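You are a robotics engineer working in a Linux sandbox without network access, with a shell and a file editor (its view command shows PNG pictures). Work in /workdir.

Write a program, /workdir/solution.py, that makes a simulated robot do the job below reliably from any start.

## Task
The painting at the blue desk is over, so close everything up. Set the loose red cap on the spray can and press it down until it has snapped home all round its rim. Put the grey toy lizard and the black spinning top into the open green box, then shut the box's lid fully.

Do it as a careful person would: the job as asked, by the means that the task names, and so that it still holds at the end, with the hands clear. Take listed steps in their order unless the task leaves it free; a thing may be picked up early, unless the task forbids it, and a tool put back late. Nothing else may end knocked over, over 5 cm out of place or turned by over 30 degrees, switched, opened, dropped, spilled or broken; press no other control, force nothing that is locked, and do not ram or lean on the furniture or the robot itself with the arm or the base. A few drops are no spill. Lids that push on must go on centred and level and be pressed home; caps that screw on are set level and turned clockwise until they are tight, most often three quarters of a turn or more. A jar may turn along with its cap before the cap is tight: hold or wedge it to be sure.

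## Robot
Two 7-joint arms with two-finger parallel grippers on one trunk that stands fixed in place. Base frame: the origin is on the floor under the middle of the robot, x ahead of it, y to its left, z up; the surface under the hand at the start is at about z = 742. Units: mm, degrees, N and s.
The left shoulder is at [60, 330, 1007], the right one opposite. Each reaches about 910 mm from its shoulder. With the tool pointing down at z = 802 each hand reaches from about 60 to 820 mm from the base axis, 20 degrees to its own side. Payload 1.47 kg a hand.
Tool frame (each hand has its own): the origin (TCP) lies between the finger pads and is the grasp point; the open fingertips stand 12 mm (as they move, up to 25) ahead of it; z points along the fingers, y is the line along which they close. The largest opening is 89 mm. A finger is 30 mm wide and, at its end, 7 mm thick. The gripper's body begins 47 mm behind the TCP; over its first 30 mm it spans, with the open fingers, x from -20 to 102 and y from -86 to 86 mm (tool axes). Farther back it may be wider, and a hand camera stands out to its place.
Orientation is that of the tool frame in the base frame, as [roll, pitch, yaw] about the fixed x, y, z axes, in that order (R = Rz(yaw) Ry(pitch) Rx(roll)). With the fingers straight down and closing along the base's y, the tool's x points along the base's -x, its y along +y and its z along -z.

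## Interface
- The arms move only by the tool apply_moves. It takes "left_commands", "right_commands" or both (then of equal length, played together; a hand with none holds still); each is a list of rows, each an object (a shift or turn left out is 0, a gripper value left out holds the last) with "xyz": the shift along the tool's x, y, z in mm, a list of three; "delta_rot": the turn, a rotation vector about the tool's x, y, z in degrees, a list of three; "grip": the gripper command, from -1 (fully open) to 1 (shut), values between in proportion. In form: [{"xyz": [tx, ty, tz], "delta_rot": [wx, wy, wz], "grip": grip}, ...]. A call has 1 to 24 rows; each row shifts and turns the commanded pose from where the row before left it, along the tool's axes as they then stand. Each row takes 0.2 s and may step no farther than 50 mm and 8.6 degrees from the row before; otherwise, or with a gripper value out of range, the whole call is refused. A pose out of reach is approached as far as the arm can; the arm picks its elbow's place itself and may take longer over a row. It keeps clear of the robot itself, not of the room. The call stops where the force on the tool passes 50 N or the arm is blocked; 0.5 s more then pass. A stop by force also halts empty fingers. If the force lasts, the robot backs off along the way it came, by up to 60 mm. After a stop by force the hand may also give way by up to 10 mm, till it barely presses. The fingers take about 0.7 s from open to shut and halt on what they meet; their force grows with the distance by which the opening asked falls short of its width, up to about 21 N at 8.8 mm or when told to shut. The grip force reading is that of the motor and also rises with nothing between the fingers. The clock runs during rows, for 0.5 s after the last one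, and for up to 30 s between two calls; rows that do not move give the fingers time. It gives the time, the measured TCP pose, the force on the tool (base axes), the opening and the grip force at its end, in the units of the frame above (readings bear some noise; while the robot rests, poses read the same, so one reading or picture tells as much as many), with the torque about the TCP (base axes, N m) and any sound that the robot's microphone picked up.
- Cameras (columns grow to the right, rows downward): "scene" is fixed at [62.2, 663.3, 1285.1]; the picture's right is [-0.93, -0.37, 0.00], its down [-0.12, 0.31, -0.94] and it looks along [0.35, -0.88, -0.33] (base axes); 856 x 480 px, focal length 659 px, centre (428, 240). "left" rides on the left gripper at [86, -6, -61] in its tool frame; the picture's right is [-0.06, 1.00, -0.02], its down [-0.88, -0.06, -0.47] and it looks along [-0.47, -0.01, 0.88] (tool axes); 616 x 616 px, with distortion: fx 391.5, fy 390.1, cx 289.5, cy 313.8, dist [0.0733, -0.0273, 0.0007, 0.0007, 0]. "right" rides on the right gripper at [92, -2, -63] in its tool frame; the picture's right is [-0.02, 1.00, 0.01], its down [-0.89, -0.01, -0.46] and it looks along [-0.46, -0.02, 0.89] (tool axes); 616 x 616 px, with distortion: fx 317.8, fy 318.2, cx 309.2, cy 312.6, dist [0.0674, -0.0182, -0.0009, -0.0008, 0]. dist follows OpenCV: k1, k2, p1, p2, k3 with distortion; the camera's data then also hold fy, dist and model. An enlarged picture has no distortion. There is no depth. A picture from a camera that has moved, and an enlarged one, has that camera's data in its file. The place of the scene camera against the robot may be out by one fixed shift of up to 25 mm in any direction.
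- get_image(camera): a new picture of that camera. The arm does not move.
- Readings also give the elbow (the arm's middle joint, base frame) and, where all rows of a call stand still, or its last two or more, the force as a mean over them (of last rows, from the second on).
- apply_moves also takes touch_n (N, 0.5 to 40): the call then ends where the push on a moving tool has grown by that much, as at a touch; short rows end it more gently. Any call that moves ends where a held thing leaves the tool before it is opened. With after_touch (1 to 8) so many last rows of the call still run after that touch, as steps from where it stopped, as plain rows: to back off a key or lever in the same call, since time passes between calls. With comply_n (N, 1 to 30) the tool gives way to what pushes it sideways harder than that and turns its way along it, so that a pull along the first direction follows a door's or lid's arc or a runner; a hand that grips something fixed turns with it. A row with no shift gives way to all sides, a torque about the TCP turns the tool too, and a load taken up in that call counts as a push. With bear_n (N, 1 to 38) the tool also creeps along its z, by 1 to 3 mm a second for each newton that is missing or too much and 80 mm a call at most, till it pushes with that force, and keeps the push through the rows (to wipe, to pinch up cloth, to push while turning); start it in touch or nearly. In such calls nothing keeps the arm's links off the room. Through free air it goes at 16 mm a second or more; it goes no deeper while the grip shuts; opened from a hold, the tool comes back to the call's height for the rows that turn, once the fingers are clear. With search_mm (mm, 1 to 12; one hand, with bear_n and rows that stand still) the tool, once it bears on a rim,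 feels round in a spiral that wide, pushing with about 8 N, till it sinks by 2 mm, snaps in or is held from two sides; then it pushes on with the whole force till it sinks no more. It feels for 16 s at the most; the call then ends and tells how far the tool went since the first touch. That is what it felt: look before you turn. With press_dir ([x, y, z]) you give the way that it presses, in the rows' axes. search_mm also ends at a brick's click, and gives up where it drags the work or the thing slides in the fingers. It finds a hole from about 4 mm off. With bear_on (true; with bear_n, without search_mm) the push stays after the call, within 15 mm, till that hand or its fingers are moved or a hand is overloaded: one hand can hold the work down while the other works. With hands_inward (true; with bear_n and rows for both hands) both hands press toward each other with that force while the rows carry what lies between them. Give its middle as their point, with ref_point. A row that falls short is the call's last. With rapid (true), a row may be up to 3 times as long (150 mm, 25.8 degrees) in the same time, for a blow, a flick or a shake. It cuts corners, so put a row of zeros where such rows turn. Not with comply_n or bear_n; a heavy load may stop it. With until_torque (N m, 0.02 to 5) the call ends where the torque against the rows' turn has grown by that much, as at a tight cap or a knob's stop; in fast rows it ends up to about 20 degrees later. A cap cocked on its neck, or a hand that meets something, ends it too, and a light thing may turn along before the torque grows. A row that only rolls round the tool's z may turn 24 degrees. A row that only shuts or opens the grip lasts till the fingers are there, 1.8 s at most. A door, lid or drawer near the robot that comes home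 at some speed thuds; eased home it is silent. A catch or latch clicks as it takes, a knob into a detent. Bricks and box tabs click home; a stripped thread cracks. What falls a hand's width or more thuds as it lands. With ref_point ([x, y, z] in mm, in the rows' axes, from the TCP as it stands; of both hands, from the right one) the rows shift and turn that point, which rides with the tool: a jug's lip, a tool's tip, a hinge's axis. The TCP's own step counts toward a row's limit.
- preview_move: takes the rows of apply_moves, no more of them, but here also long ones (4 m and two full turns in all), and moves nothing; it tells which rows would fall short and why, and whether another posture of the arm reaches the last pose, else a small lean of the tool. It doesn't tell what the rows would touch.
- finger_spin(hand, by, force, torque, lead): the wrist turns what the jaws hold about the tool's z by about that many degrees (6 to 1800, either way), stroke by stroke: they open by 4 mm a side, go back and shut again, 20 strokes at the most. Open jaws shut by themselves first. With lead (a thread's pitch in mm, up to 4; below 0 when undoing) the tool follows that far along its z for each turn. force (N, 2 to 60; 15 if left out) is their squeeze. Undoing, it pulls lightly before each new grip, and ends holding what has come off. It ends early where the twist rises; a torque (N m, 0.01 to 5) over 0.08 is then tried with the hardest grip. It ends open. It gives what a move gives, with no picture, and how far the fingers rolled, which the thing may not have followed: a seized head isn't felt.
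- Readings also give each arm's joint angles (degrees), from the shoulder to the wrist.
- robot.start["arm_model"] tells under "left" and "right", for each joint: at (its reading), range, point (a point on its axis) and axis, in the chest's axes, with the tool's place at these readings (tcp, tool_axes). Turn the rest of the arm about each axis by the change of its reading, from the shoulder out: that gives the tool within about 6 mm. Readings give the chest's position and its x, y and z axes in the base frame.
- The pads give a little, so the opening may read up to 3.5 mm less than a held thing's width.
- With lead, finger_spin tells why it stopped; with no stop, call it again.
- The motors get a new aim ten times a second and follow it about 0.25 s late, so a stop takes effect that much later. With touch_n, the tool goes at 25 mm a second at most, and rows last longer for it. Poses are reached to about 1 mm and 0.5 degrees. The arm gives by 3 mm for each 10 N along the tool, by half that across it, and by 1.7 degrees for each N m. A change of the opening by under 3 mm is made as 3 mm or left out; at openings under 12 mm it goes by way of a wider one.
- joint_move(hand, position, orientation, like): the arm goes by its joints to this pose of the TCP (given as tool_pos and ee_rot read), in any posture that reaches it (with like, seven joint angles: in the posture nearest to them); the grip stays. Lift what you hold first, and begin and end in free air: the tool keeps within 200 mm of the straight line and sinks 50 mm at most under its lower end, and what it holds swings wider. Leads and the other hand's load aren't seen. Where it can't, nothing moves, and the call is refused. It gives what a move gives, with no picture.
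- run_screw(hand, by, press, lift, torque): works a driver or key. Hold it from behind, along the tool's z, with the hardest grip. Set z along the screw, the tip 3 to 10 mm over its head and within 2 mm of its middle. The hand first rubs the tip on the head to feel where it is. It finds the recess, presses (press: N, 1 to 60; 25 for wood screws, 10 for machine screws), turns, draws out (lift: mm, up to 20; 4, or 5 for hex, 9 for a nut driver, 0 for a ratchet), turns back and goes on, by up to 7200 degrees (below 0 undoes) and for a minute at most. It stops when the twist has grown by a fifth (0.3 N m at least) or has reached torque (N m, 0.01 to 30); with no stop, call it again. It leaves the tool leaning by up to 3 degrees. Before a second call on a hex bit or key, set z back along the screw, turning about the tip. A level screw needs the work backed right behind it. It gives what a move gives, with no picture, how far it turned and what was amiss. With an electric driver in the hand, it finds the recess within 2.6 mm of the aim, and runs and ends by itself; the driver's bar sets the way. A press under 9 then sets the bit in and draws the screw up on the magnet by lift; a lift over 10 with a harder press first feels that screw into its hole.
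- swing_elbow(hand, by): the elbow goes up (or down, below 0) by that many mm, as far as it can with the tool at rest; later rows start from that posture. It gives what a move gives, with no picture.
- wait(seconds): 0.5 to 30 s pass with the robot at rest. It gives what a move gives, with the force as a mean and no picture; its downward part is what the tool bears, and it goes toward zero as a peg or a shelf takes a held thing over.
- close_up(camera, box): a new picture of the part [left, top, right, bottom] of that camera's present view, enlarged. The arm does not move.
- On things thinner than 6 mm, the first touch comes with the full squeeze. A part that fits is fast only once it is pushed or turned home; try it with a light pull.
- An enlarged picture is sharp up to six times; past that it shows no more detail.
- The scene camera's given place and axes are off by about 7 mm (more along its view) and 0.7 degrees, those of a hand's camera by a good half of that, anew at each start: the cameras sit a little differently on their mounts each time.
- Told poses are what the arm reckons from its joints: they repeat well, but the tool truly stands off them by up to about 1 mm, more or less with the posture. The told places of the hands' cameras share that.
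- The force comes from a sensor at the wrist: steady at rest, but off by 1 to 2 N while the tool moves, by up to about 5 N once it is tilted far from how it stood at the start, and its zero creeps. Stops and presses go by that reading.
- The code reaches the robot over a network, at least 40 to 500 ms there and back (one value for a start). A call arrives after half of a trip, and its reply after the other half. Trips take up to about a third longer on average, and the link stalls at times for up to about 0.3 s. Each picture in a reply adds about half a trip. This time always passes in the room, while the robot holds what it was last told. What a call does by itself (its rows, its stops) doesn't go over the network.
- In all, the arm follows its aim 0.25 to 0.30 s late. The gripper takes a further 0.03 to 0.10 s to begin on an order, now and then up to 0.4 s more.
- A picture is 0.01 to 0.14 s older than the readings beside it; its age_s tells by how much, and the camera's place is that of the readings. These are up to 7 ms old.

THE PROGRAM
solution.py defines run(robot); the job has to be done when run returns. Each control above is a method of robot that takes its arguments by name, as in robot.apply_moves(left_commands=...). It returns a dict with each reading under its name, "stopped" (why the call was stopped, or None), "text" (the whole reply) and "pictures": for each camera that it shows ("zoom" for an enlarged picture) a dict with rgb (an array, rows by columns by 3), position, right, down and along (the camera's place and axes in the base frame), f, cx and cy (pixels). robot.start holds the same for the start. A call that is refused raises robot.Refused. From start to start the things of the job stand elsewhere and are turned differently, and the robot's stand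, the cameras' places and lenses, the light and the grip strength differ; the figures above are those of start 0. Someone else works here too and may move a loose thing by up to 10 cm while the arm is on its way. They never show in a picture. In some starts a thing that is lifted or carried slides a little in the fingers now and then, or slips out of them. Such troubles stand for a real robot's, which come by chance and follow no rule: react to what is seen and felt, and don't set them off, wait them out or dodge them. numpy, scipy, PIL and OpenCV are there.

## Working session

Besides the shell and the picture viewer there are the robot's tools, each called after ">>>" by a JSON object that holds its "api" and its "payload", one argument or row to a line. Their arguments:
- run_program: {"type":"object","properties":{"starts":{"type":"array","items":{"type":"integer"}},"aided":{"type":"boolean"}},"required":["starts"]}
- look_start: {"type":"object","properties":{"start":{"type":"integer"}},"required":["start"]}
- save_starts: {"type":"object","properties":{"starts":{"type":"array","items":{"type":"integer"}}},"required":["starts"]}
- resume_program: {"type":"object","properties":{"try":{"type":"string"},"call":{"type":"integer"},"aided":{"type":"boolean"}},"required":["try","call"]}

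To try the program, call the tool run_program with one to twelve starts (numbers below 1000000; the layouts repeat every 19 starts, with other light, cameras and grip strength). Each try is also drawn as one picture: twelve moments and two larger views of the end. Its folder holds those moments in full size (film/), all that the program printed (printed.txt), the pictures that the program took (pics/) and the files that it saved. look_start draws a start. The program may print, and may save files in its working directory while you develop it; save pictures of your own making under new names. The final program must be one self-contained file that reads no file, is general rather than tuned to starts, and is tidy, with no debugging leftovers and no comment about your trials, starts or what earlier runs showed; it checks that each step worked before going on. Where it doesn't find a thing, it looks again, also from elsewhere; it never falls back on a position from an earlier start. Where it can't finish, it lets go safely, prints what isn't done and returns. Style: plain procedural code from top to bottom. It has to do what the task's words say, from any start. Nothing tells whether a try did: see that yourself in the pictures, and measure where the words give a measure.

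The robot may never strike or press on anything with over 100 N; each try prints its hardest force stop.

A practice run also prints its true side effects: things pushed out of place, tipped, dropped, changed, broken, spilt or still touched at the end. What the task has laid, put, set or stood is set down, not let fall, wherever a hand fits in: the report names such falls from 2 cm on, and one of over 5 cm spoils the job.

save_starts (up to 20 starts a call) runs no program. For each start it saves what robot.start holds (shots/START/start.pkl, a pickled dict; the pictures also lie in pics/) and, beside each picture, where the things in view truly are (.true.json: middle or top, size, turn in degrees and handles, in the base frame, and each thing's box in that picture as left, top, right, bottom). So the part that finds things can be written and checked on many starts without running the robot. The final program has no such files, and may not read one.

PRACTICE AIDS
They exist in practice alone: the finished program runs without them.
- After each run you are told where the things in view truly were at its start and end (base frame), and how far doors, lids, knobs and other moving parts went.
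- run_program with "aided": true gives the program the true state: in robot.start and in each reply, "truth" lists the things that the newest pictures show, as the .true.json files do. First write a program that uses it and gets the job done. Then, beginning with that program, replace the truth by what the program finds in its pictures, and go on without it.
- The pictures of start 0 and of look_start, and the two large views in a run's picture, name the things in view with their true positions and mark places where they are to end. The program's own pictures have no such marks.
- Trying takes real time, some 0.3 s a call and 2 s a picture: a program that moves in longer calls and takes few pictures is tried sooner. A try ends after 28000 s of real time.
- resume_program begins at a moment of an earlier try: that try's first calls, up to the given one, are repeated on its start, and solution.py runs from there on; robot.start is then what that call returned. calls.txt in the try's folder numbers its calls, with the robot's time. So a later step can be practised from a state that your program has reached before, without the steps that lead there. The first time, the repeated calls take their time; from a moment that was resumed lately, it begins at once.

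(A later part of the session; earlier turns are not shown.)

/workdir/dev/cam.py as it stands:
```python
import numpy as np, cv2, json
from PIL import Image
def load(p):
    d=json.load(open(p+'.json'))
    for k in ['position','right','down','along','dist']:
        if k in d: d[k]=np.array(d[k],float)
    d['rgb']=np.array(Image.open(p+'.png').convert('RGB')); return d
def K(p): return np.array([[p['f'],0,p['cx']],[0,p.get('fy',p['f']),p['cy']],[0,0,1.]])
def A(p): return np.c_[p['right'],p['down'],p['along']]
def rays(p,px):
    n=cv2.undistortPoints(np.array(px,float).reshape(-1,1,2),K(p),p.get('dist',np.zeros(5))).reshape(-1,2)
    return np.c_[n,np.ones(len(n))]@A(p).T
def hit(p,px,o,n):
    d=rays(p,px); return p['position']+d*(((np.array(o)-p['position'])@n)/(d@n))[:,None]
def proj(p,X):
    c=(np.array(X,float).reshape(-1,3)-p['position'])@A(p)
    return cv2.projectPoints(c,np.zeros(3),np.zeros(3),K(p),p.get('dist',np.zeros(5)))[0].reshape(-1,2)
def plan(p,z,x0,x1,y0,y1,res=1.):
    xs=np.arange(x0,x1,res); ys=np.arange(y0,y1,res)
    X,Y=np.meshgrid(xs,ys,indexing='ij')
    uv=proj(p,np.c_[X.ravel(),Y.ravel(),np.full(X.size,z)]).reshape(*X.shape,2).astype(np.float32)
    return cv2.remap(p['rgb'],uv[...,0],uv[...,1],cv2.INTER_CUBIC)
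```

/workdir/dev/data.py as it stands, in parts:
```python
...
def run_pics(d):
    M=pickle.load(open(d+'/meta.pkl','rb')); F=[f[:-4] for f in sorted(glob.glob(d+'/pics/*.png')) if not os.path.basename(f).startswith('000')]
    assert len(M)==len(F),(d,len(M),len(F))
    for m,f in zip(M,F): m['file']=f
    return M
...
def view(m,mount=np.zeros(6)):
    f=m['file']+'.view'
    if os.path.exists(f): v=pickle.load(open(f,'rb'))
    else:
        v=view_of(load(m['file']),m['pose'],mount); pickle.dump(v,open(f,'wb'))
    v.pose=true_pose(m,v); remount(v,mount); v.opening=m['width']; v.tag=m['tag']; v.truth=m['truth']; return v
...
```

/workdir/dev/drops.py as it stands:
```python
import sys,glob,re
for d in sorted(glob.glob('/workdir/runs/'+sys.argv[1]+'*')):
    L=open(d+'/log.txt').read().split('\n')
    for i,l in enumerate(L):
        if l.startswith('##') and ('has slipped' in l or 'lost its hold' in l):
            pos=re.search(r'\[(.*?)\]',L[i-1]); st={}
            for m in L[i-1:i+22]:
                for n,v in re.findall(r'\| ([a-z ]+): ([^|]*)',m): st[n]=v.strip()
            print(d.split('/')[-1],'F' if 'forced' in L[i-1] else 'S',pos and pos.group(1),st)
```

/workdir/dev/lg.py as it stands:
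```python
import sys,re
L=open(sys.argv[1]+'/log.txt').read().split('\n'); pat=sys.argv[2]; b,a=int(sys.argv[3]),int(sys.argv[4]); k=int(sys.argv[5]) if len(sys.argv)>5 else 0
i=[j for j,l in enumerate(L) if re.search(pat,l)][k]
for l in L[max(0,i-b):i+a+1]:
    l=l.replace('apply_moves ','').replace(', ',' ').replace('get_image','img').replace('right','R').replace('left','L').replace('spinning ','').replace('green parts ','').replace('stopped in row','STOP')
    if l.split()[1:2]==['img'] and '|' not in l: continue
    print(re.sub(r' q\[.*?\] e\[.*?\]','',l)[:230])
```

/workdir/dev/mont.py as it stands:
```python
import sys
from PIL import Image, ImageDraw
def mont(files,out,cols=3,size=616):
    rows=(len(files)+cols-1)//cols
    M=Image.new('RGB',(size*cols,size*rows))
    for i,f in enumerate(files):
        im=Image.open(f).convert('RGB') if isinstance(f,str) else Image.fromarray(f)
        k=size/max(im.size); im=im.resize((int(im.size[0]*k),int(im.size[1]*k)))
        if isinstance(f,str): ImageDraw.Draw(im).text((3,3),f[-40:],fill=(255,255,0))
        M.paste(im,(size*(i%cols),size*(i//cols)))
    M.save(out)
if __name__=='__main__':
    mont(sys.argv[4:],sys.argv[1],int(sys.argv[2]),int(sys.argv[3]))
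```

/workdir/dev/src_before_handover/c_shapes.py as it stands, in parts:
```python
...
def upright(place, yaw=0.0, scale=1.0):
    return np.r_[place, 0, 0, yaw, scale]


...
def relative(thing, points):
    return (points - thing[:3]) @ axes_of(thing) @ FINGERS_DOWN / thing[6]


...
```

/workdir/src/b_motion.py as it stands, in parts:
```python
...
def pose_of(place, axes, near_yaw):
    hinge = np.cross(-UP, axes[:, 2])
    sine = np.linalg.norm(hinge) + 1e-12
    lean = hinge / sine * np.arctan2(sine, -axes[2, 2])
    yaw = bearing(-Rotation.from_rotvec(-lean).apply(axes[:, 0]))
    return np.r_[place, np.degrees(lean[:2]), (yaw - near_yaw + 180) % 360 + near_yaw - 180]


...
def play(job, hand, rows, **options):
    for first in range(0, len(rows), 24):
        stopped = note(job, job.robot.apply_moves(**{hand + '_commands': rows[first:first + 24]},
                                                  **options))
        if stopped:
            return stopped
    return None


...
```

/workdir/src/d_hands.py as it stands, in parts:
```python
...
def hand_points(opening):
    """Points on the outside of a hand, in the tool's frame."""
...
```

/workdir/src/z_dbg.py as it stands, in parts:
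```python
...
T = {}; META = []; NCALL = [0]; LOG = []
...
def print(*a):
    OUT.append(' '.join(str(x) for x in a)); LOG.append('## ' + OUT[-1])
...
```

>>> {"api": "run_program", "payload": {
  "starts": [22,20],
  "aided": true
}}

```text
start 22: the program ran to its end; ended at 312 s after 209 calls; force stops 0; side effects: none; picture: runs/021_start22/film.png
truly, at the start (base frame, mm): spray can middle [386.0, 51.0, 828.0], turned -16.0 degrees; toy lizard middle [690.0, -372.0, 746.0], turned -81.0 degrees; green parts box inside top [383.0, -106.0, 744.0], turned -94.0 degrees; spinning top middle [653.0, -213.0, 767.0], turned 104.0 degrees; green parts box lid middle [436.0, -110.0, 922.0], turned to 112.0 degrees (shut 0.0, open 112.0); spool feeder lid middle [643.0, 87.0, 933.0], turned to -0.0 degrees (shut 0.0, open 72.0); green parts box middle [380.0, -105.0, 802.0], turned -94.0 degrees; filament spool middle [652.0, 133.0, 863.0], turned 3.0 degrees; filament spool middle [657.0, 45.0, 863.0], turned 3.0 degrees
truly, at the end (base frame, mm): spray can middle [389.0, 53.0, 828.0], turned -17.0 degrees; toy lizard middle [690.0, -372.0, 746.0], turned -81.0 degrees; green parts box inside top [383.0, -106.0, 744.0], turned -94.0 degrees; spinning top middle [653.0, -213.0, 767.0], turned 104.0 degrees; green parts box lid middle [436.0, -110.0, 922.0], turned to 112.0 degrees (shut 0.0, open 112.0); lid middle [389.0, 53.0, 911.0], turned -44.0 degrees; model tower middle [523.0, -432.0, 773.0], turned -80.0 degrees; spool feeder lid middle [643.0, 87.0, 933.0], turned to -0.0 degrees (shut 0.0, open 72.0); green parts box middle [380.0, -105.0, 802.0], turned -94.0 degrees; model tower middle [542.0, -529.0, 773.0], turned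 0.0 degrees; black tray middle [553.0, -477.0, 766.0], turned -80.0 degrees; filament spool middle [657.0, 45.0, 863.0], turned 3.0 degrees; model tree middle [575.0, -473.0, 777.0], turned -40.0 degrees; filament spool middle [652.0, 133.0, 863.0], turned 3.0 degrees; spool feeder dry button middle [511.0, -117.0, 775.0], slid to -0.0 (shut 0.0, open 3.0); filament spool middle [662.0, -43.0, 863.0], turned 3.0 degrees
truly, parts that move: green parts box lid turns from 0 (shut) to 112 (open) degrees: 112 at the start, 112 to 112 on the way, 112 at the end; spool feeder lid turns from 0 (shut) to 72 (open) degrees: -0 at the start, -0 to -0 on the way, -0 at the end; open printer preheat button slides from 0 (shut) to 3 (open) mm: -0 at the start, -0 to -0 on the way, -0 at the end; open printer stop button slides from 0 (shut) to 3 (open) mm: -0 at the start, -0 to -0 on the way, -0 at the end; open printer start button slides from 0 (shut) to 3 (open) mm: -0 at the start, -0 to -0 on the way, -0 at the end; open printer next file button slides from 0 (shut) to 3 (open) mm: -0 at the start, -0 to -0 on the way, -0 at the end; spool feeder dry button slides from 0 (shut) to 3 (open) mm: -0 at the start, -0 to -0 on the way, -0 at the end

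start 20: the program ran to its end; ended at 326 s after 201 calls; force stops 0; side effects: none; picture: runs/021_start20/film.png
truly, at the start (base frame, mm): spray can middle [358.0, -69.0, 825.0], turned -87.0 degrees; toy lizard middle [711.0, -522.0, 748.0], turned -86.0 degrees; green parts box inside top [433.0, -200.0, 746.0], turned -82.0 degrees; spinning top middle [704.0, -377.0, 769.0], turned 136.0 degrees; green parts box lid middle [482.0, -194.0, 914.0], turned to 112.0 degrees (shut 0.0, open 112.0); lid middle [463.0, 42.0, 766.0], turned -64.0 degrees; spool feeder lid middle [718.0, -64.0, 935.0], turned to -0.0 degrees (shut 0.0, open 72.0); gantry lead middle [568.0, 185.0, 822.0]; green parts box middle [430.0, -200.0, 800.0], turned -82.0 degrees; open printer preheat button middle [442.0, 215.0, 768.0], slid to -0.0 (shut 0.0, open 3.0); filament spool middle [731.0, -20.0, 865.0], turned -3.0 degrees; open printer stop button middle [444.0, 243.0, 768.0], slid to -0.0 (shut 0.0, open 3.0); filament spool middle [736.0, 68.0, 865.0], turned 176.0 degrees; filament spool middle [726.0, -108.0, 865.0], turned -3.0 degrees
truly, at the end (base frame, mm): spray can middle [358.0, -71.0, 825.0], turned -86.0 degrees; toy lizard middle [711.0, -522.0, 748.0], turned -86.0 degrees; green parts box inside top [433.0, -201.0, 746.0], turned -82.0 degrees; green parts box lid middle [482.0, -194.0, 914.0], turned to 112.0 degrees (shut 0.0, open 112.0); lid middle [358.0, -71.0, 902.0], turned -3.0 degrees; green parts box middle [430.0, -201.0, 800.0], turned -82.0 degrees; spool feeder dry button middle [563.0, -252.0, 777.0], slid to -0.0 (shut 0.0, open 3.0); model tower middle [589.0, -569.0, 775.0], turned -93.0 degrees; spool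 feeder lid middle [718.0, -64.0, 935.0], turned to -0.0 degrees (shut 0.0, open 72.0); toy lizard middle [634.0, -497.0, 748.0], turned -33.0 degrees; gantry lead middle [568.0, 185.0, 822.0]; open printer preheat button middle [442.0, 215.0, 768.0], slid to -0.0 (shut 0.0, open 3.0); filament spool middle [726.0, -108.0, 865.0], turned -3.0 degrees; filament spool middle [731.0, -20.0, 865.0], turned -3.0 degrees; black tray middle [608.0, -619.0, 767.0], turned -93.0 degrees; open printer stop button middle [444.0, 243.0, 768.0], slid to -0.0 (shut 0.0, open 3.0)
truly, parts that move: green parts box lid turns from 0 (shut) to 112 (open) degrees: 112 at the start, 112 to 112 on the way, 112 at the end; spool feeder lid turns from 0 (shut) to 72 (open) degrees: -0 at the start, -0 to -0 on the way, -0 at the end; open printer preheat button slides from 0 (shut) to 3 (open) mm: -0 at the start, -0 to -0 on the way, -0 at the end; open printer stop button slides from 0 (shut) to 3 (open) mm: -0 at the start, -0 to -0 on the way, -0 at the end; spool feeder dry button slides from 0 (shut) to 3 (open) mm: -0 at the start, -0 to -0 on the way, -0 at the end; open printer start button slides from 0 (shut) to 3 (open) mm: -0 at the start, -0 to -0 on the way, -0 at the end; open printer next file button slides from 0 (shut) to 3 (open) mm: -0 at the start, -0 to -0 on the way, -0 at the end; open printer power switch turns from 0 (shut) to 50 (open) degrees: 50 at the start, 50 to 50 on the way, 50 at the end
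```

```bash
cd /workdir/dev; python sm.py 021; python drops.py 021
```

```text
021_start20 Fcap100 Fcan78 G(462,41 y0 l10 w60) cap100 cap100 cap98 forced <<SLIP>>
   Fcap100(t89) Fcan85 G(426,-31 y275 l20 w60) cap100! cap100 cap97 held(-0.1 -0.2 -0.7 -0.2 0.1 97) can43 held(-0.5 -0.4 -0.8 0.7 -0.5 96) f11.6 p-2.6snap cap90 h10.2 cap90! <<Done: ca>>
021_start22 Fcap100 Fcan87 G(415,155 y30 l0 w64) cap100 cap100 cap94 forced <<SLIP>>
   Fcap100 Fcan79 G(380,158 y45 l0 w64) cap100 cap100 cap100 forced <<SLIP>>
   Fcap100(t43) G(386,80 y89 l10 w64) cap100 cap92 cap92 can52! held(0 -0.3 -0 -1.5 -1 66) f11.8 p-4.1snap cap97 h10.0 cap95 <<Done: ca>>
021_start20 F 383.4, -40.1, 961.9 {'lid': '427 -31 773 t90 y6', 'green parts box': '430 -201 800 t0 y-82', 'nozzle tray': '707 -405 756 t0 y-90'}
021_start22 F 416.2, 155.8, 930.3 {'lid': '381 159 766 t0 y-49'}
021_start22 F 385.4, 51.1, 971.0 {'lid': '386 80 912 t44 y-34'}
```

```bash
cd /workdir/dev; grep -A32 -m1 "held" ../runs/021_start20/log.txt | grep -v get_image | sed 's/apply_moves //; s/, / /g' | cut -c1-170 | head -24; python - <<'E'
import cv2
im=cv2.imread('../runs/021_start20/film.png'); cv2.imwrite('../v/a.png',im[200:590])
E
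```

```text
36 left t68.8 [383.4 -40.1 961.9] [179.9 10.1 -179.9] w48.8 F[0.1 -0.1 0.3] q[32 0 20 119 -9 54 -122] e[92 288 1300] forced: the held thing left the tool  | lid: 427 -31 
## cap_the_can: what was held has slipped from the fingers
37 left t70.3 [383.5 -39.8 1033.1] [-180.0 10.1 -179.9] w48.8 F[-0.1 -0.4 0.1] q[31 -2 20 110 -7 65 -125] e[80 296 1302]  
38 left t71.8 [353.1 49.5 1074.1] [-179.9 0.2 -169.4] w48.8 F[0.0 -0.2 0.0] q[28 -14 13 114 3 80 -128] e[32 331 1303]   | nozzle tray: 707 -405 756 t0 y-90
39 left t73.1 [353.1 49.3 1074.1] [-180.0 0.1 -169.4] w88.9 F[-0.2 -0.2 0.1] q[28 -14 13 114 3 80 -128] e[32 331 1303]  
42 left t76.3 [424.2 29.6 1065.7] [175.6 -21.4 -158.2] w88.9 F[-0.1 0.1 0.2] q[24 12 8 85 12 98 -125] e[160 276 1282]  
45 left t79.2 [353.0 -20.3 1075.2] [-179.9 -0.2 -158.7] w88.9 F[-0.5 0.1 0.7] q[32 -4 16 104 1 80 -109] e[74 302 1303]  
48 left t82.8 [353.8 -21.0 1075.7] [-180.0 0.1 -112.1] w88.9 F[0.0 -0.3 0.1] q[31 -4 18 103 1 80 -63] e[75 302 1303]  
51 left t86.4 [352.4 -20.5 1074.7] [-180.0 0.1 -65.0] w88.9 F[0.0 -0.4 0.0] q[29 -4 19 104 1 80 -16] e[74 302 1302]  
54 left t90.0 [353.6 -20.2 1075.3] [-179.9 -0.1 -17.8] w88.9 F[0.0 -0.3 0.1] q[27 -4 21 104 1 80 30] e[73 301 1303]  
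##   found cap [426.1 -31.3 771.4  89.3   9.1   0.   60.4] [ 96 100  72  77  90 100]
##   found can [357.3 -68.6 742.8   0.    0.    0.   60.7] [83 85 76 81 91 85]
##   grasp [426.1 -31.3 783.1 -19.9  -2.  275.8] 60.4
57 left t106.2 [426.5 -31.5 1033.1] [-179.8 20.1 96.0] w88.9 F[-0.4 -0.1 0.0] q[18 -4 19 115 19 55 125] e[81 304 1303]  
58 left t107.3 [426.4 -31.7 1033.1] [-179.8 20.1 95.9] w72.8 F[-0.2 -0.1 0.1] q[18 -4 19 115 19 55 125] e[81 304 1303]  
59 left t113.9 [426.2 -31.9 888.1] [-179.9 20.1 95.9] w72.8 F[-0.3 0.6 1.4] q[20 6 21 128 21 32 119] e[130 284 1293]  
##   conf pick_up cap [0.7 0.7 2.4] 100
62 left t119.4 [426.2 -31.2 828.5] [179.5 19.8 95.6] w72.8 F[-0.2 -0.2 0.3] q[24 13 17 131 23 22 116] e[160 266 1280]  
##   conf pick_up cap [0.4 0.4 1.4] 100
65 left t122.9 [427.4 -31.9 824.4] [-179.8 20.1 95.4] w72.8 F[-0.1 -0.3 0.3] q[24 14 18 130 24 23 115] e[165 265 1278]  
66 left t123.8 [426.5 -31.1 824.5] [-179.8 20.1 95.9] w72.8 F[-0.3 -0.4 0.0] q[24 14 18 130 24 22 115] e[163 265 1278]  
67 left t127.3 [426.5 -30.1 784.9] [179.6 19.8 95.6] w72.8 F[-0.3 -0.1 0.3] q[24 20 18 131 25 16 113] e[187 252 1265]  
##   conf pick_up cap [ 0.1  0.2 -0.5] 97
70 left t131.4 [426.5 -30.0 785.1] [179.6 19.8 95.6] w60.7 F[-0.3 -0.1 2.4] q[24 20 18 131 25 16 113] e[187 252 1265]  
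```

View /workdir/v/a.png

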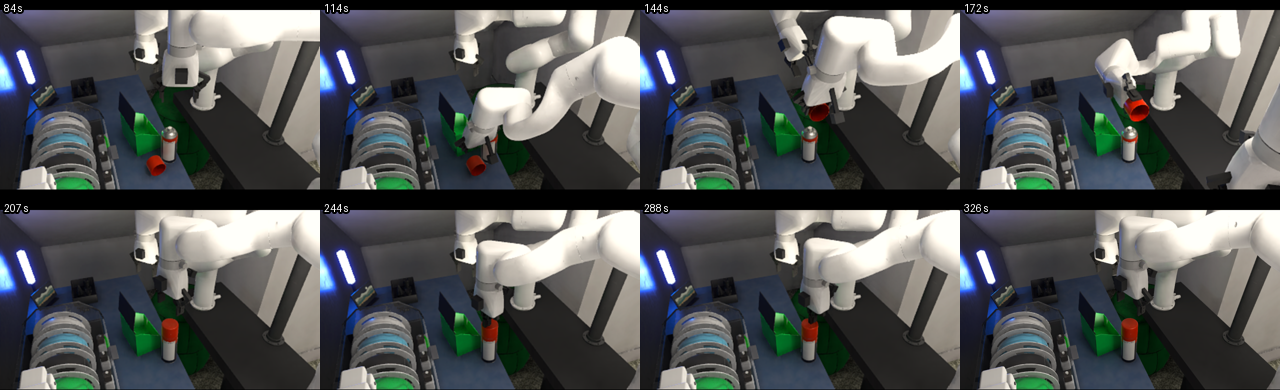

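>>> {"api": "run_program", "payload": {
  "starts": [23,24,27,31],
  "aided": true
}}

```text
start 23: the program ran to its end; ended at 536 s after 281 calls; force stops 1, the hardest at 51 N; side effects: spray paint/cap on the floor; picture: runs/022_start23/film.png
truly, at the start (base frame, mm): spray can middle [438.0, -42.0, 834.0], turned -89.0 degrees; toy lizard middle [633.0, -499.0, 756.0], turned -94.0 degrees; green parts box inside top [379.0, -169.0, 754.0], turned -102.0 degrees; spinning top middle [641.0, -340.0, 777.0], turned 159.0 degrees; green parts box lid middle [430.0, -179.0, 929.0], turned to 112.0 degrees (shut 0.0, open 112.0); lid middle [391.0, 81.0, 775.0], turned -124.0 degrees; green parts box middle [376.0, -168.0, 811.0], turned -102.0 degrees; spool feeder lid middle [667.0, -38.0, 943.0], turned to -0.0 degrees (shut 0.0, open 72.0); spool feeder dry button middle [502.0, -217.0, 785.0], slid to -0.0 (shut 0.0, open 3.0); filament spool middle [664.0, -170.0, 873.0], turned -6.0 degrees
truly, at the end (base frame, mm): spray can middle [439.0, -42.0, 834.0], turned -90.0 degrees; toy lizard middle [633.0, -499.0, 756.0], turned -94.0 degrees; spinning top middle [641.0, -340.0, 777.0], turned 159.0 degrees; green parts box lid middle [430.0, -179.0, 929.0], turned to 112.0 degrees (shut 0.0, open 112.0); spool feeder lid middle [667.0, -38.0, 943.0], turned to -0.0 degrees (shut 0.0, open 72.0); model tower middle [511.0, -537.0, 783.0], turned -96.0 degrees; green parts box middle [376.0, -168.0, 811.0], turned -102.0 degrees; filament spool middle [673.0, -82.0, 873.0], turned -6.0 degrees; filament spool middle [683.0, 5.0, 873.0], turned -6.0 degrees; spool feeder dry button middle [502.0, -217.0, 785.0], slid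 to -0.0 (shut 0.0, open 3.0); filament spool middle [664.0, -170.0, 873.0], turned -6.0 degrees; toy lizard middle [559.0, -466.0, 756.0], turned -36.0 degrees; spool feeder middle [665.0, -46.0, 814.0], turned -96.0 degrees; filament spool middle [693.0, 93.0, 873.0], turned 173.0 degrees; black tray middle [527.0, -586.0, 774.0], turned -96.0 degrees; model tower middle [502.0, -631.0, 783.0], turned -16.0 degrees
truly, parts that move: green parts box lid turns from 0 (shut) to 112 (open) degrees: 112 at the start, 112 to 112 on the way, 112 at the end; spool feeder lid turns from 0 (shut) to 72 (open) degrees: -0 at the start, -0 to -0 on the way, -0 at the end; spool feeder dry button slides from 0 (shut) to 3 (open) mm: -0 at the start, -0 to -0 on the way, -0 at the end; open printer preheat button slides from 0 (shut) to 3 (open) mm: -0 at the start, -0 to -0 on the way, -0 at the end; open printer stop button slides from 0 (shut) to 3 (open) mm: -0 at the start, -0 to -0 on the way, -0 at the end; open printer start button slides from 0 (shut) to 3 (open) mm: -0 at the start, -0 to -0 on the way, -0 at the end; open printer next file button slides from 0 (shut) to 3 (open) mm: -0 at the start, -0 to -0 on the way, -0 at the end

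start 24: the program ran to its end; ended at 529 s after 306 calls; force stops 0; side effects: spray paint was pushed out of place; spray paint/cap is still touched; picture: runs/022_start24/film.png
truly, at the start (base frame, mm): spray can middle [315.0, 62.0, 834.0], turned -139.0 degrees; toy lizard middle [640.0, -454.0, 748.0], turned -77.0 degrees; green parts box inside top [379.0, -124.0, 746.0], turned -104.0 degrees; spinning top middle [629.0, -319.0, 769.0], turned -18.0 degrees; green parts box lid middle [425.0, -136.0, 922.0], turned to 106.7 degrees (shut 0.0, open 112.0); spool feeder lid middle [675.0, -7.0, 935.0], turned to -0.0 degrees (shut 0.0, open 72.0); green parts box middle [376.0, -124.0, 803.0], turned -104.0 degrees; filament spool middle [691.0, 36.0, 865.0], turned -7.0 degrees; filament spool middle [681.0, -51.0, 865.0], turned -7.0 degrees; filament spool middle [702.0, 124.0, 865.0], turned 172.0 degrees; gantry lead middle [538.0, 255.0, 822.0]; spool feeder dry button middle [508.0, -184.0, 777.0], slid to -0.0 (shut 0.0, open 3.0); lid middle [481.0, 130.0, 769.0], turned -55.0 degrees; filament spool middle [670.0, -138.0, 865.0], turned -7.0 degrees
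truly, at the end (base frame, mm): spray can middle [330.0, -400.0, 849.0], turned -157.0 degrees; toy lizard middle [640.0, -454.0, 748.0], turned -77.0 degrees; green parts box inside top [379.0, -125.0, 746.0], turned -104.0 degrees; spinning top middle [629.0, -319.0, 769.0], turned -18.0 degrees; green parts box lid middle [425.0, -136.0, 922.0], turned to 106.7 degrees (shut 0.0, open 112.0); lid middle [330.0, -400.0, 935.0], turned 95.0 degrees; model tower middle [514.0, -503.0, 775.0], turned -97.0 degrees; spool feeder lid middle [675.0, -7.0, 935.0], turned to -0.0 degrees (shut 0.0, open 72.0); gantry lead middle [538.0, 255.0, 822.0]; toy lizard middle [563.0, -433.0, 748.0], turned -37.0 degrees; model tower middle [505.0, -599.0, 775.0], turned -17.0 degrees; green parts box middle [376.0, -124.0, 803.0], turned -104.0 degrees; black tray middle [530.0, -554.0, 767.0], turned -97.0 degrees; filament spool middle [691.0, 36.0, 865.0], turned -7.0 degrees; model tree middle [551.0, -556.0, 779.0], turned -57.0 degrees; filament spool middle [702.0, 124.0, 865.0], turned 172.0 degrees
truly, parts that move: green parts box lid turns from 0 (shut) to 112 (open) degrees: 106.7 at the start, 106.7 to 106.7 on the way, 106.7 at the end; spool feeder lid turns from 0 (shut) to 72 (open) degrees: -0 at the start, -0 to 7.5 on the way, -0 at the end; spool feeder dry button slides from 0 (shut) to 3 (open) mm: -0 at the start, -0 to -0 on the way, -0 at the end; open printer preheat button slides from 0 (shut) to 3 (open) mm: -0 at the start, -0 to -0 on the way, -0 at the end; open printer stop button slides from 0 (shut) to 3 (open) mm: -0 at the start, -0 to -0 on the way, -0 at the end; open printer start button slides from 0 (shut) to 3 (open) mm: -0 at the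 start, -0 to -0 on the way, -0 at the end; open printer power switch turns from 0 (shut) to 50 (open) degrees: 50 at the start, 50 to 50 on the way, 50 at the end; open printer next file button slides from 0 (shut) to 3 (open) mm: -0 at the start, -0 to -0 on the way, -0 at the end

start 27: the program ran to its end; ended at 720 s after 346 calls; force stops 0; side effects: spray paint was pushed out of place; spray paint/cap is still touched; picture: runs/022_start27/film.png
truly, at the start (base frame, mm): spray can middle [303.0, 176.0, 835.0], turned -156.0 degrees; toy lizard middle [676.0, -391.0, 749.0], turned -78.0 degrees; green parts box inside top [376.0, -120.0, 747.0], turned -98.0 degrees; spinning top middle [625.0, -255.0, 770.0], turned -106.0 degrees; green parts box lid middle [417.0, -126.0, 915.0], turned to 103.1 degrees (shut 0.0, open 112.0); spool feeder lid middle [637.0, 57.0, 936.0], turned to -0.0 degrees (shut 0.0, open 72.0); lid middle [389.0, 127.0, 770.0], turned -132.0 degrees; gantry lead middle [469.0, 288.0, 823.0]; filament spool middle [653.0, -74.0, 866.0], turned 2.0 degrees; filament spool middle [647.0, 102.0, 866.0], turned 2.0 degrees; filament spool middle [643.0, 190.0, 866.0], turned -179.0 degrees; filament spool middle [650.0, 14.0, 866.0], turned 2.0 degrees; spool feeder dry button middle [500.0, -145.0, 778.0], slid to -0.0 (shut 0.0, open 3.0); open printer preheat button middle [337.0, 310.0, 769.0], slid to -0.0 (shut 0.0, open 3.0); green parts box middle [374.0, -120.0, 802.0], turned -98.0 degrees; nozzle tray middle [636.0, -287.0, 757.0], turned -76.0 degrees
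truly, at the end (base frame, mm): spray can middle [328.0, -401.0, 849.0], turned -179.0 degrees; toy lizard middle [676.0, -391.0, 749.0], turned -78.0 degrees; green parts box inside top [376.0, -120.0, 747.0], turned -98.0 degrees; spinning top middle [625.0, -255.0, 770.0], turned -106.0 degrees; green parts box lid middle [417.0, -126.0, 915.0], turned to 103.1 degrees (shut 0.0, open 112.0); lid middle [329.0, -401.0, 935.0], turned 96.0 degrees; spool feeder lid middle [637.0, 57.0, 936.0], turned to -0.0 degrees (shut 0.0, open 72.0); gantry lead middle [469.0, 288.0, 823.0]; filament spool middle [647.0, 102.0, 866.0], turned 2.0 degrees; model tower middle [556.0, -460.0, 776.0], turned -88.0 degrees; filament spool middle [643.0, 190.0, 866.0], turned -179.0 degrees; filament spool middle [650.0, 14.0, 866.0], turned 2.0 degrees; model tower middle [562.0, -554.0, 776.0], turned -8.0 degrees; green parts box middle [374.0, -120.0, 802.0], turned -98.0 degrees; toy lizard middle [593.0, -382.0, 749.0], turned -28.0 degrees; black tray middle [579.0, -506.0, 768.0], turned -88.0 degrees
truly, parts that move: green parts box lid turns from 0 (shut) to 112 (open) degrees: 103.1 at the start, 103.1 to 103.1 on the way, 103.1 at the end; spool feeder lid turns from 0 (shut) to 72 (open) degrees: -0 at the start, -0 to -0 on the way, -0 at the end; spool feeder dry button slides from 0 (shut) to 3 (open) mm: -0 at the start, -0 to -0 on the way, -0 at the end; open printer preheat button slides from 0 (shut) to 3 (open) mm: -0 at the start, -0 to -0 on the way, -0 at the end; open printer stop button slides from 0 (shut) to 3 (open) mm: -0 at the start, -0 to -0 on the way, -0 at the end; open printer start button slides from 0 (shut) to 3 (open) mm: -0 at the start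, -0 to -0 on the way, -0 at the end; open printer gantry slides from -112 (shut) to 100 (open) mm: -0 at the start, -0 to -0 on the way, -0 at the end; open printer bed slides from -70 (shut) to 100 (open) mm: 0 at the start, 0 to 0 on the way, 0 at the end

start 31: the program ran to its end; ended at 550 s after 291 calls; force stops 0; side effects: spray paint/cap was dropped, not set down; picture: runs/022_start31/film.png
truly, at the start (base frame, mm): spray can middle [423.0, 91.0, 838.0], turned 114.0 degrees; toy lizard middle [727.0, -393.0, 749.0], turned -66.0 degrees; green parts box inside top [437.0, -90.0, 747.0], turned -84.0 degrees; spinning top middle [700.0, -243.0, 770.0], turned -47.0 degrees; green parts box lid middle [486.0, -85.0, 914.0], turned to 112.0 degrees (shut 0.0, open 112.0); green parts box middle [435.0, -90.0, 802.0], turned -84.0 degrees; spool feeder dry button middle [564.0, -130.0, 779.0], slid to -0.0 (shut 0.0, open 3.0); spool feeder lid middle [707.0, 67.0, 936.0], turned to -0.0 degrees (shut 0.0, open 72.0); filament spool middle [719.0, -64.0, 867.0], turned 1.0 degrees; lid middle [474.0, 212.0, 771.0], turned -84.0 degrees; model tower middle [564.0, -450.0, 777.0], turned -79.0 degrees; gantry lead middle [537.0, 309.0, 824.0]
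truly, at the end (base frame, mm): spray can middle [423.0, 91.0, 838.0], turned 114.0 degrees; green parts box inside top [437.0, -90.0, 747.0], turned -84.0 degrees; spinning top middle [700.0, -243.0, 770.0], turned -47.0 degrees; green parts box lid middle [486.0, -85.0, 914.0], turned to 112.0 degrees (shut 0.0, open 112.0); spool feeder lid middle [707.0, 67.0, 936.0], turned to -0.0 degrees (shut 0.0, open 72.0); lid middle [496.0, 143.0, 771.0], turned -70.0 degrees; gantry lead middle [538.0, 309.0, 824.0]; filament spool middle [717.0, 112.0, 867.0], turned 1.0 degrees; filament spool middle [716.0, 200.0, 867.0], turned 180.0 degrees; model tower middle [564.0, -450.0, 777.0], turned -79.0 degrees; filament spool middle [718.0, 24.0, 867.0], turned 1.0 degrees; spool feeder middle [705.0, 59.0, 808.0], turned -89.0 degrees; open printer preheat button middle [413.0, 328.0, 770.0], slid to -0.0 (shut 0.0, open 3.0); black tray middle [594.0, -493.0, 769.0], turned -79.0 degrees; model tower middle [584.0, -544.0, 777.0], turned 1.0 degrees; filament spool middle [719.0, -64.0, 867.0], turned 1.0 degrees
truly, parts that move: green parts box lid turns from 0 (shut) to 112 (open) degrees: 112 at the start, 112 to 112 on the way, 112 at the end; spool feeder dry button slides from 0 (shut) to 3 (open) mm: -0 at the start, -0 to -0 on the way, -0 at the end; spool feeder lid turns from 0 (shut) to 72 (open) degrees: -0 at the start, -0 to -0 on the way, -0 at the end; open printer preheat button slides from 0 (shut) to 3 (open) mm: -0 at the start, -0 to -0 on the way, -0 at the end; open printer stop button slides from 0 (shut) to 3 (open) mm: -0 at the start, -0 to -0 on the way, -0 at the end; open printer start button slides from 0 (shut) to 3 (open) mm: -0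 at the start, -0 to -0 on the way, -0 at the end; open printer power switch turns from 0 (shut) to 50 (open) degrees: 50 at the start, 50 to 50 on the way, 50 at the end
```

```bash
cd /workdir/dev; python sm.py 022; python drops.py 022
```

```text
022_start23 Fcap100 Fcan76 G(391,82 y45 l10 w61) cap97 cap100 cap98 forced <<SLIP>>
   Fcap57(t180) G(440,-41 y225 l10 w61) cap78! f27.1 <<the way down to the cap is blocked>>
   Fcap64(t180) G(438,-40 y225 l20 w64) cap34! f5.5 cap42! <<stopped in row 1 (left hand): the force on the tool passed its limit at 51 N (the readings>>
   Fcap59(t180) G(438,-41 y30 l10 w63) cap42 f36.3 <<the way down to the cap is blocked>>
   Fcap62(t180) G(439,-42 y225 l10 w61) cap58 f40.6 <<the way down to the cap is blocked>>
   <<Not done>>
022_start24 Fcap100 Fcan88 G(480,130 y-15 l20 w68) cap100 cap100 cap98 forced <<SLIP>>
   Fcap100(t180) Fcan88 G(380,29 y195 l20 w5) cap93 cap78 f26.4 <<the fingers do not get round the cap>>
   Fcap97(t180) Fcan88 G(387,31 y180 l20 w5) cap89! f5.0 cap80 f43.0 <<the fingers do not get round the cap>>
   Fcap97(t180) Fcan91 G(395,30 y165 l20 w5) cap93 f10.4 <<the way down to the cap is blocked>>
   Fcap97(t180) Fcan85 G(409,21 y135 l0 w5) cap93 cap78 cap54 held(0.8 0.7 -0.5 -0.2 -3.8 74) can34! held(-0.1 -0.4 -2.2 -1.7 -0.4 90) f10.7 p-2.5snap cap0 <<the cap is not where it should be>>
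   Fcap31(t92) <<the cap is not found>>
   Fcap31(t95) <<the cap is not found>>
   <<Not done>>
022_start27 Fcap100 Fcan82 G(389,127 y105 l10 w67) cap100 cap94 cap82 forced <<SLIP>>
   Fcap100(t180) Fcan82 G(439,44 y0 l20 w5) cap100 cap96 cap86 <<the fingers have missed the cap>>
   Fcap100(t180) Fcan80 G(446,46 y-15 l20 w5) cap95! cap88 f26.6 <<the fingers do not get round the cap>>
   Fcap97(t180) Fcan85 G(431,46 y15 l20 w5) cap95! cap90 cap81 <<the fingers have missed the cap>>
   Fcap97(t180) Fcan85 G(440,51 y0 l20 w5) cap100 cap94 f25.5 <<the fingers do not get round the cap>>
   Fcap100(t180) Fcan81 G(442,21 y15 l10 w67) cap91! cap97 f9.0 <<the fingers do not get round the cap>>
   Fcap100(t180) Fcan83 G(442,21 y15 l10 w67) cap90 f24.9 <<the way down to the cap is blocked>>
   Fcap97(t180) Fcan86 G(426,48 y30 l10 w5) cap89 cap91 cap86 held(-1.5 -0.9 -0.1 2.7 4 73) can39 held(1.2 -0.2 -4 0.4 -2 94) f10.3 p-1.5snap cap9 <<the cap is not where it should be>>
   Fcap22(t93) <<the cap is not found>>
   Fcap32(t83) <<the cap is not found>>
   <<Not done>>
022_start31 Fcap100 Fcan79 G(473,212 y15 l10 w69) cap100 cap98 f19.6 <<the fingers do not get round the cap>>
   Fcap100 Fcan81 G(473,211 y225 l10 w69) cap85 cap77 cap68 forced <<SLIP>>
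   Fcap100 Fcan79 G(501,187 y0 l20 w69) cap100 cap90 cap98 forced <<SLIP>>
   Fcap95 Fcan81 G(495,142 y90 l10 w69) cap100 f37.8 <<the way down to the cap is blocked>>
   Fcap83 Fcan81 G(495,142 y-15 l10 w69) cap100 cap100 f30.6 <<the fingers do not get round the cap>>
   Fcap100 Fcan77 G(495,142 y225 l10 w69) cap93 f43.0 <<the way down to the cap is blocked>>
   Fcap97 Fcan76 G(495,142 y-15 l10 w69) cap100 f19.7 <<the way down to the cap is blocked>>
   <<Not done>>
022_start23 F 438.2, -40.3, 971.0 {}
022_start24 F 445.1, 113.7, 981.1 {'lid': '388 0 769 t180 y-5'}
022_start27 F 320.5, 165.5, 981.1 {'lid': '439 14 770 t180 y-126'}
022_start31 F 468.1, 194.0, 986.0 {'lid': '501 188 771 t0 y-87'}
022_start31 F 445.7, 117.6, 985.7 {'lid': '496 143 771 t0 y-70'}
```

```bash
cd /workdir/dev; export OMP_NUM_THREADS=1; python lg.py ../runs/022_start27 'have missed' 3 0;python lg.py ../runs/022_start27 'have missed' 2 0 1; python lg.py ../runs/022_start24 '##   press' 0 2; grep -o '| lid: [^|]*' ../runs/022_start23/log.txt | head -8 | tr '\n' ' '; python - <<'E'
from data import *
M=run_pics('../runs/022_start23'); S=[m for m in M if m['tag']=='cap_the_can'][6:12]
ims=[view(m,m['mount']).rgb for m in S[:3]]
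for r,k in(('24',7),('27',7),('31',19)):
    M=run_pics('../runs/022_start'+r); S=[m for m in M if m['tag']=='cap_the_can']; v=view(S[k],S[k]['mount']); ims.append(v.rgb)
cv2.imwrite('../v/a.png',cv2.resize(np.vstack([np.hstack(ims[:3]),np.hstack(ims[3:])]),None,fx=.65,fy=.65,interpolation=cv2.INTER_AREA)[...,::-1])
E
```

```text
##   conf pick_up cap [-0.   0.4 -1. ] 86
72 L t148.6 [436.4 45.7 790.5] [179.9 20.4 179.7] w10.0 F[0.0 0.4 0.3]   | lid: 439 17 770 t179 y-126
73 L t150.3 [436.4 45.7 790.6] [179.9 20.4 179.7] w16.8 F[0.1 0.1 0.2]   | lid: 439 18 770 t180 y-125
## cap_the_can: the fingers have missed the cap
137 L t290.1 [430.8 47.7 788.7] [179.9 19.9 -164.7] w10.4 F[-0.2 0.2 0.2]   | lid: 441 21 770 t179 y-122
138 L t292.1 [430.8 47.7 788.7] [179.9 19.9 -164.7] w17.2 F[-0.1 0.1 0.2]   | lid: 441 21 770 t180 y-120
## cap_the_can: the fingers have missed the cap
##   press 196.8 -2.5 snap
198 R t363.8 [316.6 62.7 937.4] [178.7 -0.6 -120.0] w67.5 F[0.2 -0.4 -0.3]  
199 R t366.1 [316.9 62.5 1031.7] [178.5 -0.8 -120.0] w67.5 F[-0.2 -0.4 -0.5]   | lid: 317 62 1015 t1 y113 | spray can: 316 62 929 t1 y-139
| lid: 391 81 775 t0 y-124  
```

View /workdir/v/a.png

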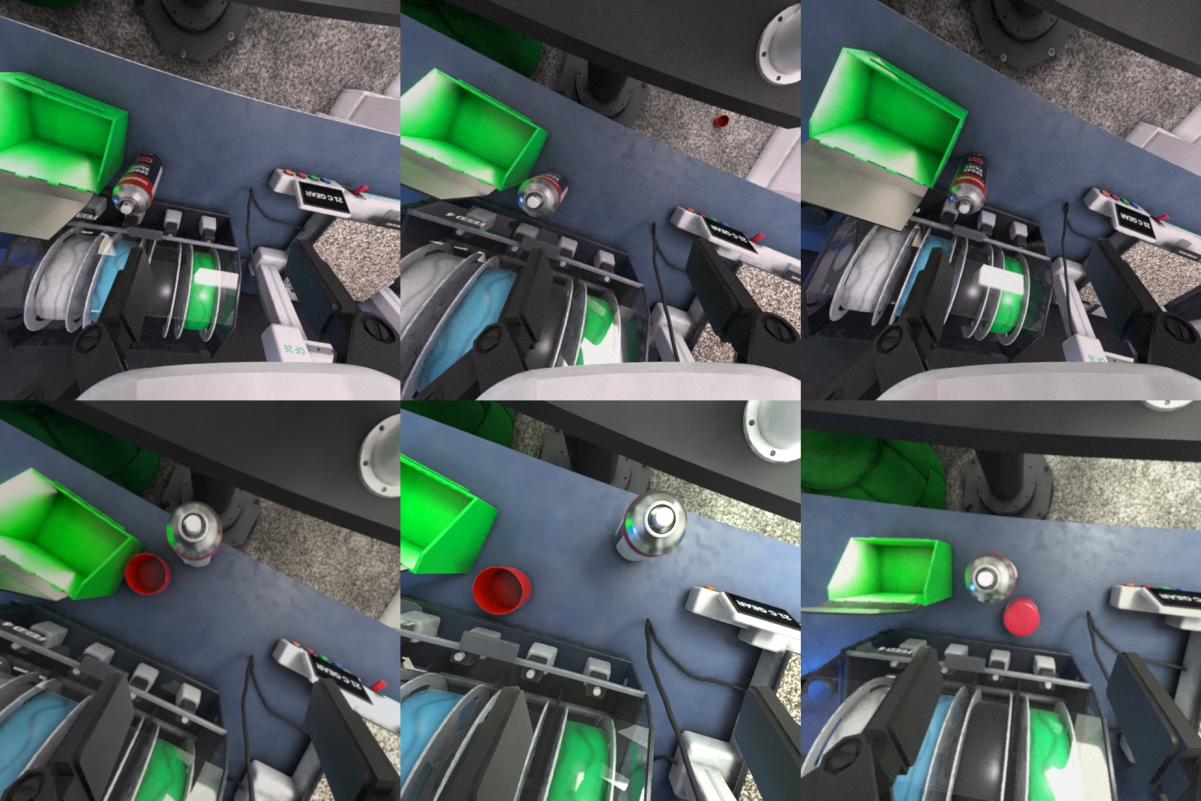

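```bash
cd /workdir/dev; export OMP_NUM_THREADS=1; cat > t_block.py <<'E'
from data import *
import re
def dense(opening):
    P=hand_points(opening); n=len(P)//2; Q=[]
    for S in (P[:n],P[n:]):
        for i,j in [(0,1),(1,4),(4,2),(2,3),(2,5),(5,8),(8,9),(6,7),(3,6)]:
            for o in(0,10): Q+=list(np.linspace(S[i+o],S[j+o],8))
        Q+=list(np.linspace(S[20],S[21],6))+list(np.linspace(S[21],S[22],6))
    return np.array(Q)
for d in sorted(glob.glob('../runs/02[0-9]*')+glob.glob('../runs/017_start1[25]')):
    if 'start23' in d: continue
    L=open(d+'/log.txt').read().split('\n'); M=pickle.load(open(d+'/meta.pkl','rb'))
    for i,l in enumerate(L):
        if l.startswith('## cap_the_can') and ('blocked' in l or 'get round' in l):
            m=re.match(r'(\d+) apply_moves left t\S+ (\[.*?\]) (\[.*?\]) w(\S+) F(\[.*?\])',L[i-2]); n,p,r,w,F=map(eval,m.groups())
            mm=[x for x in M if x['call']<=n][-1]; T=mm['truth']; desk=T['spray can']['foot_top_z'][0]
            R=Rotation.from_euler('xyz',r,degrees=True).as_matrix(); H=dense(w); P=p+H@R.T; D=T['spray can']['size'][2]/2.7
            q=P-np.r_[T['spray can']['centre'][:2],desk]; rad=np.interp(q[:,2]/D,[0,2.22,2.36,2.5,2.52,2.7],[.5,.5,.38,.24,.125,.125])*D
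            dc=np.maximum(np.hypot(q[:,0],q[:,1])-rad,q[:,2]-2.7*D)
            b=T['green parts box']; x,y,z=relative(upright(np.r_[b['centre'][:2],desk],b['yaw']+90),P).T; x=x-2.5
            db=np.maximum.reduce([x-52,-57-x,abs(y)-79,z-np.clip(65+(x+56)*.63,65,118)]); dl=np.maximum.reduce([abs(x-50)-8,abs(y)-79,z-240])
            f=T['spool feeder']; x,y,z=relative(upright(np.r_[f['centre'][:2],desk],f['yaw']+90),P).T; df=np.maximum.reduce([-x-f['size'][1]/2,abs(y)-f['size'][0]/2,z-128])
            print(d[8:],L[i-1].split()[-1],np.int32(pose_of(p,R,145)[5]),' '.join(f'{n}{int(a.min())}{np.int32(H[a.argmin()])}' for n,a in(('can',dc),('box',db),('lid',dl),('feed',df)) if a.min()<16))
print({k:T[k] for k in('spool feeder','spool feeder lid')})
E
python t_block.py
```

```text
017_start12 17.2 15 
017_start12 25.1 -15 can10[ -8 -85 -63]
017_start15 42.3 74 lid-7[ 56  18 -90] feed15[-16 -50  -8]
017_start15 47.3 59 lid-7[ 79 -20 -64]
017_start15 23.6 30 lid1[ 72 -20 -66]
017_start15 57.1 90 lid-6[ 25  51 -89] feed15[ 16 -49  -3]
020_start20 11.3 104 can-2[-16  44  12] lid7[110 -20 -58]
020_start20 15.4 60 can0[16 44 12] lid-7[ 12 -64 -38]
020_start20 41.9 165 box-17[16 48 -7] lid-7[  30   50 -127] feed15[110 -20 -95]
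020_start20 16.2 105 can-2[-16  44  12]
020_start20 13.2 150 lid-4[110  20 -72]
022_start24 26.4 194 can10[-16 -16  19]
022_start24 43.0 179 feed12[110  20 -87]
022_start24 10.4 165 feed9[110 -20 -72]
022_start27 26.6 -14 
022_start27 25.5 0 
022_start27 9.0 15 box-1[ 13 -70 -57] lid-3[ 11 -74 -59] feed14[-51 -18 -84]
022_start27 24.9 14 lid8[ 12 -67 -40]
022_start31 19.6 14 
022_start31 37.8 90 can6[16 48  9] feed10[-16 -53 -15]
022_start31 30.6 -14 can9[ 16 -48   9] feed9[-41  18 -72]
022_start31 43.0 225 feed14[ 16  53 -15]
022_start31 19.7 -15 can-1[ 21 -52 -52]
022_start31 63.0 180 
022_start31 36.8 75 can15[16 48  9] feed9[-16 -53 -15]
022_start31 7.8 225 
{'spool feeder': {'name': 'spool feeder', 'centre': [705.0, 59.0, 808.0], 'size': [392.0, 285.0, 128.0], 'yaw': -89.0, 'tilt': 0, 'foot_top_z': [744.0, 872.0]}, 'spool feeder lid': {'name': 'spool feeder lid', 'centre': [707.0, 67.0, 936.0], 'handles': [[552.0, 66.0, 878.0]], 'moves': 'turns', 'axis': [-0.01, 1.0, 0.0], 'pivot': [846.0, 69.0, 874.0], 'now': -0.0, 'shut_open': [0.0, 72.0]}}
```

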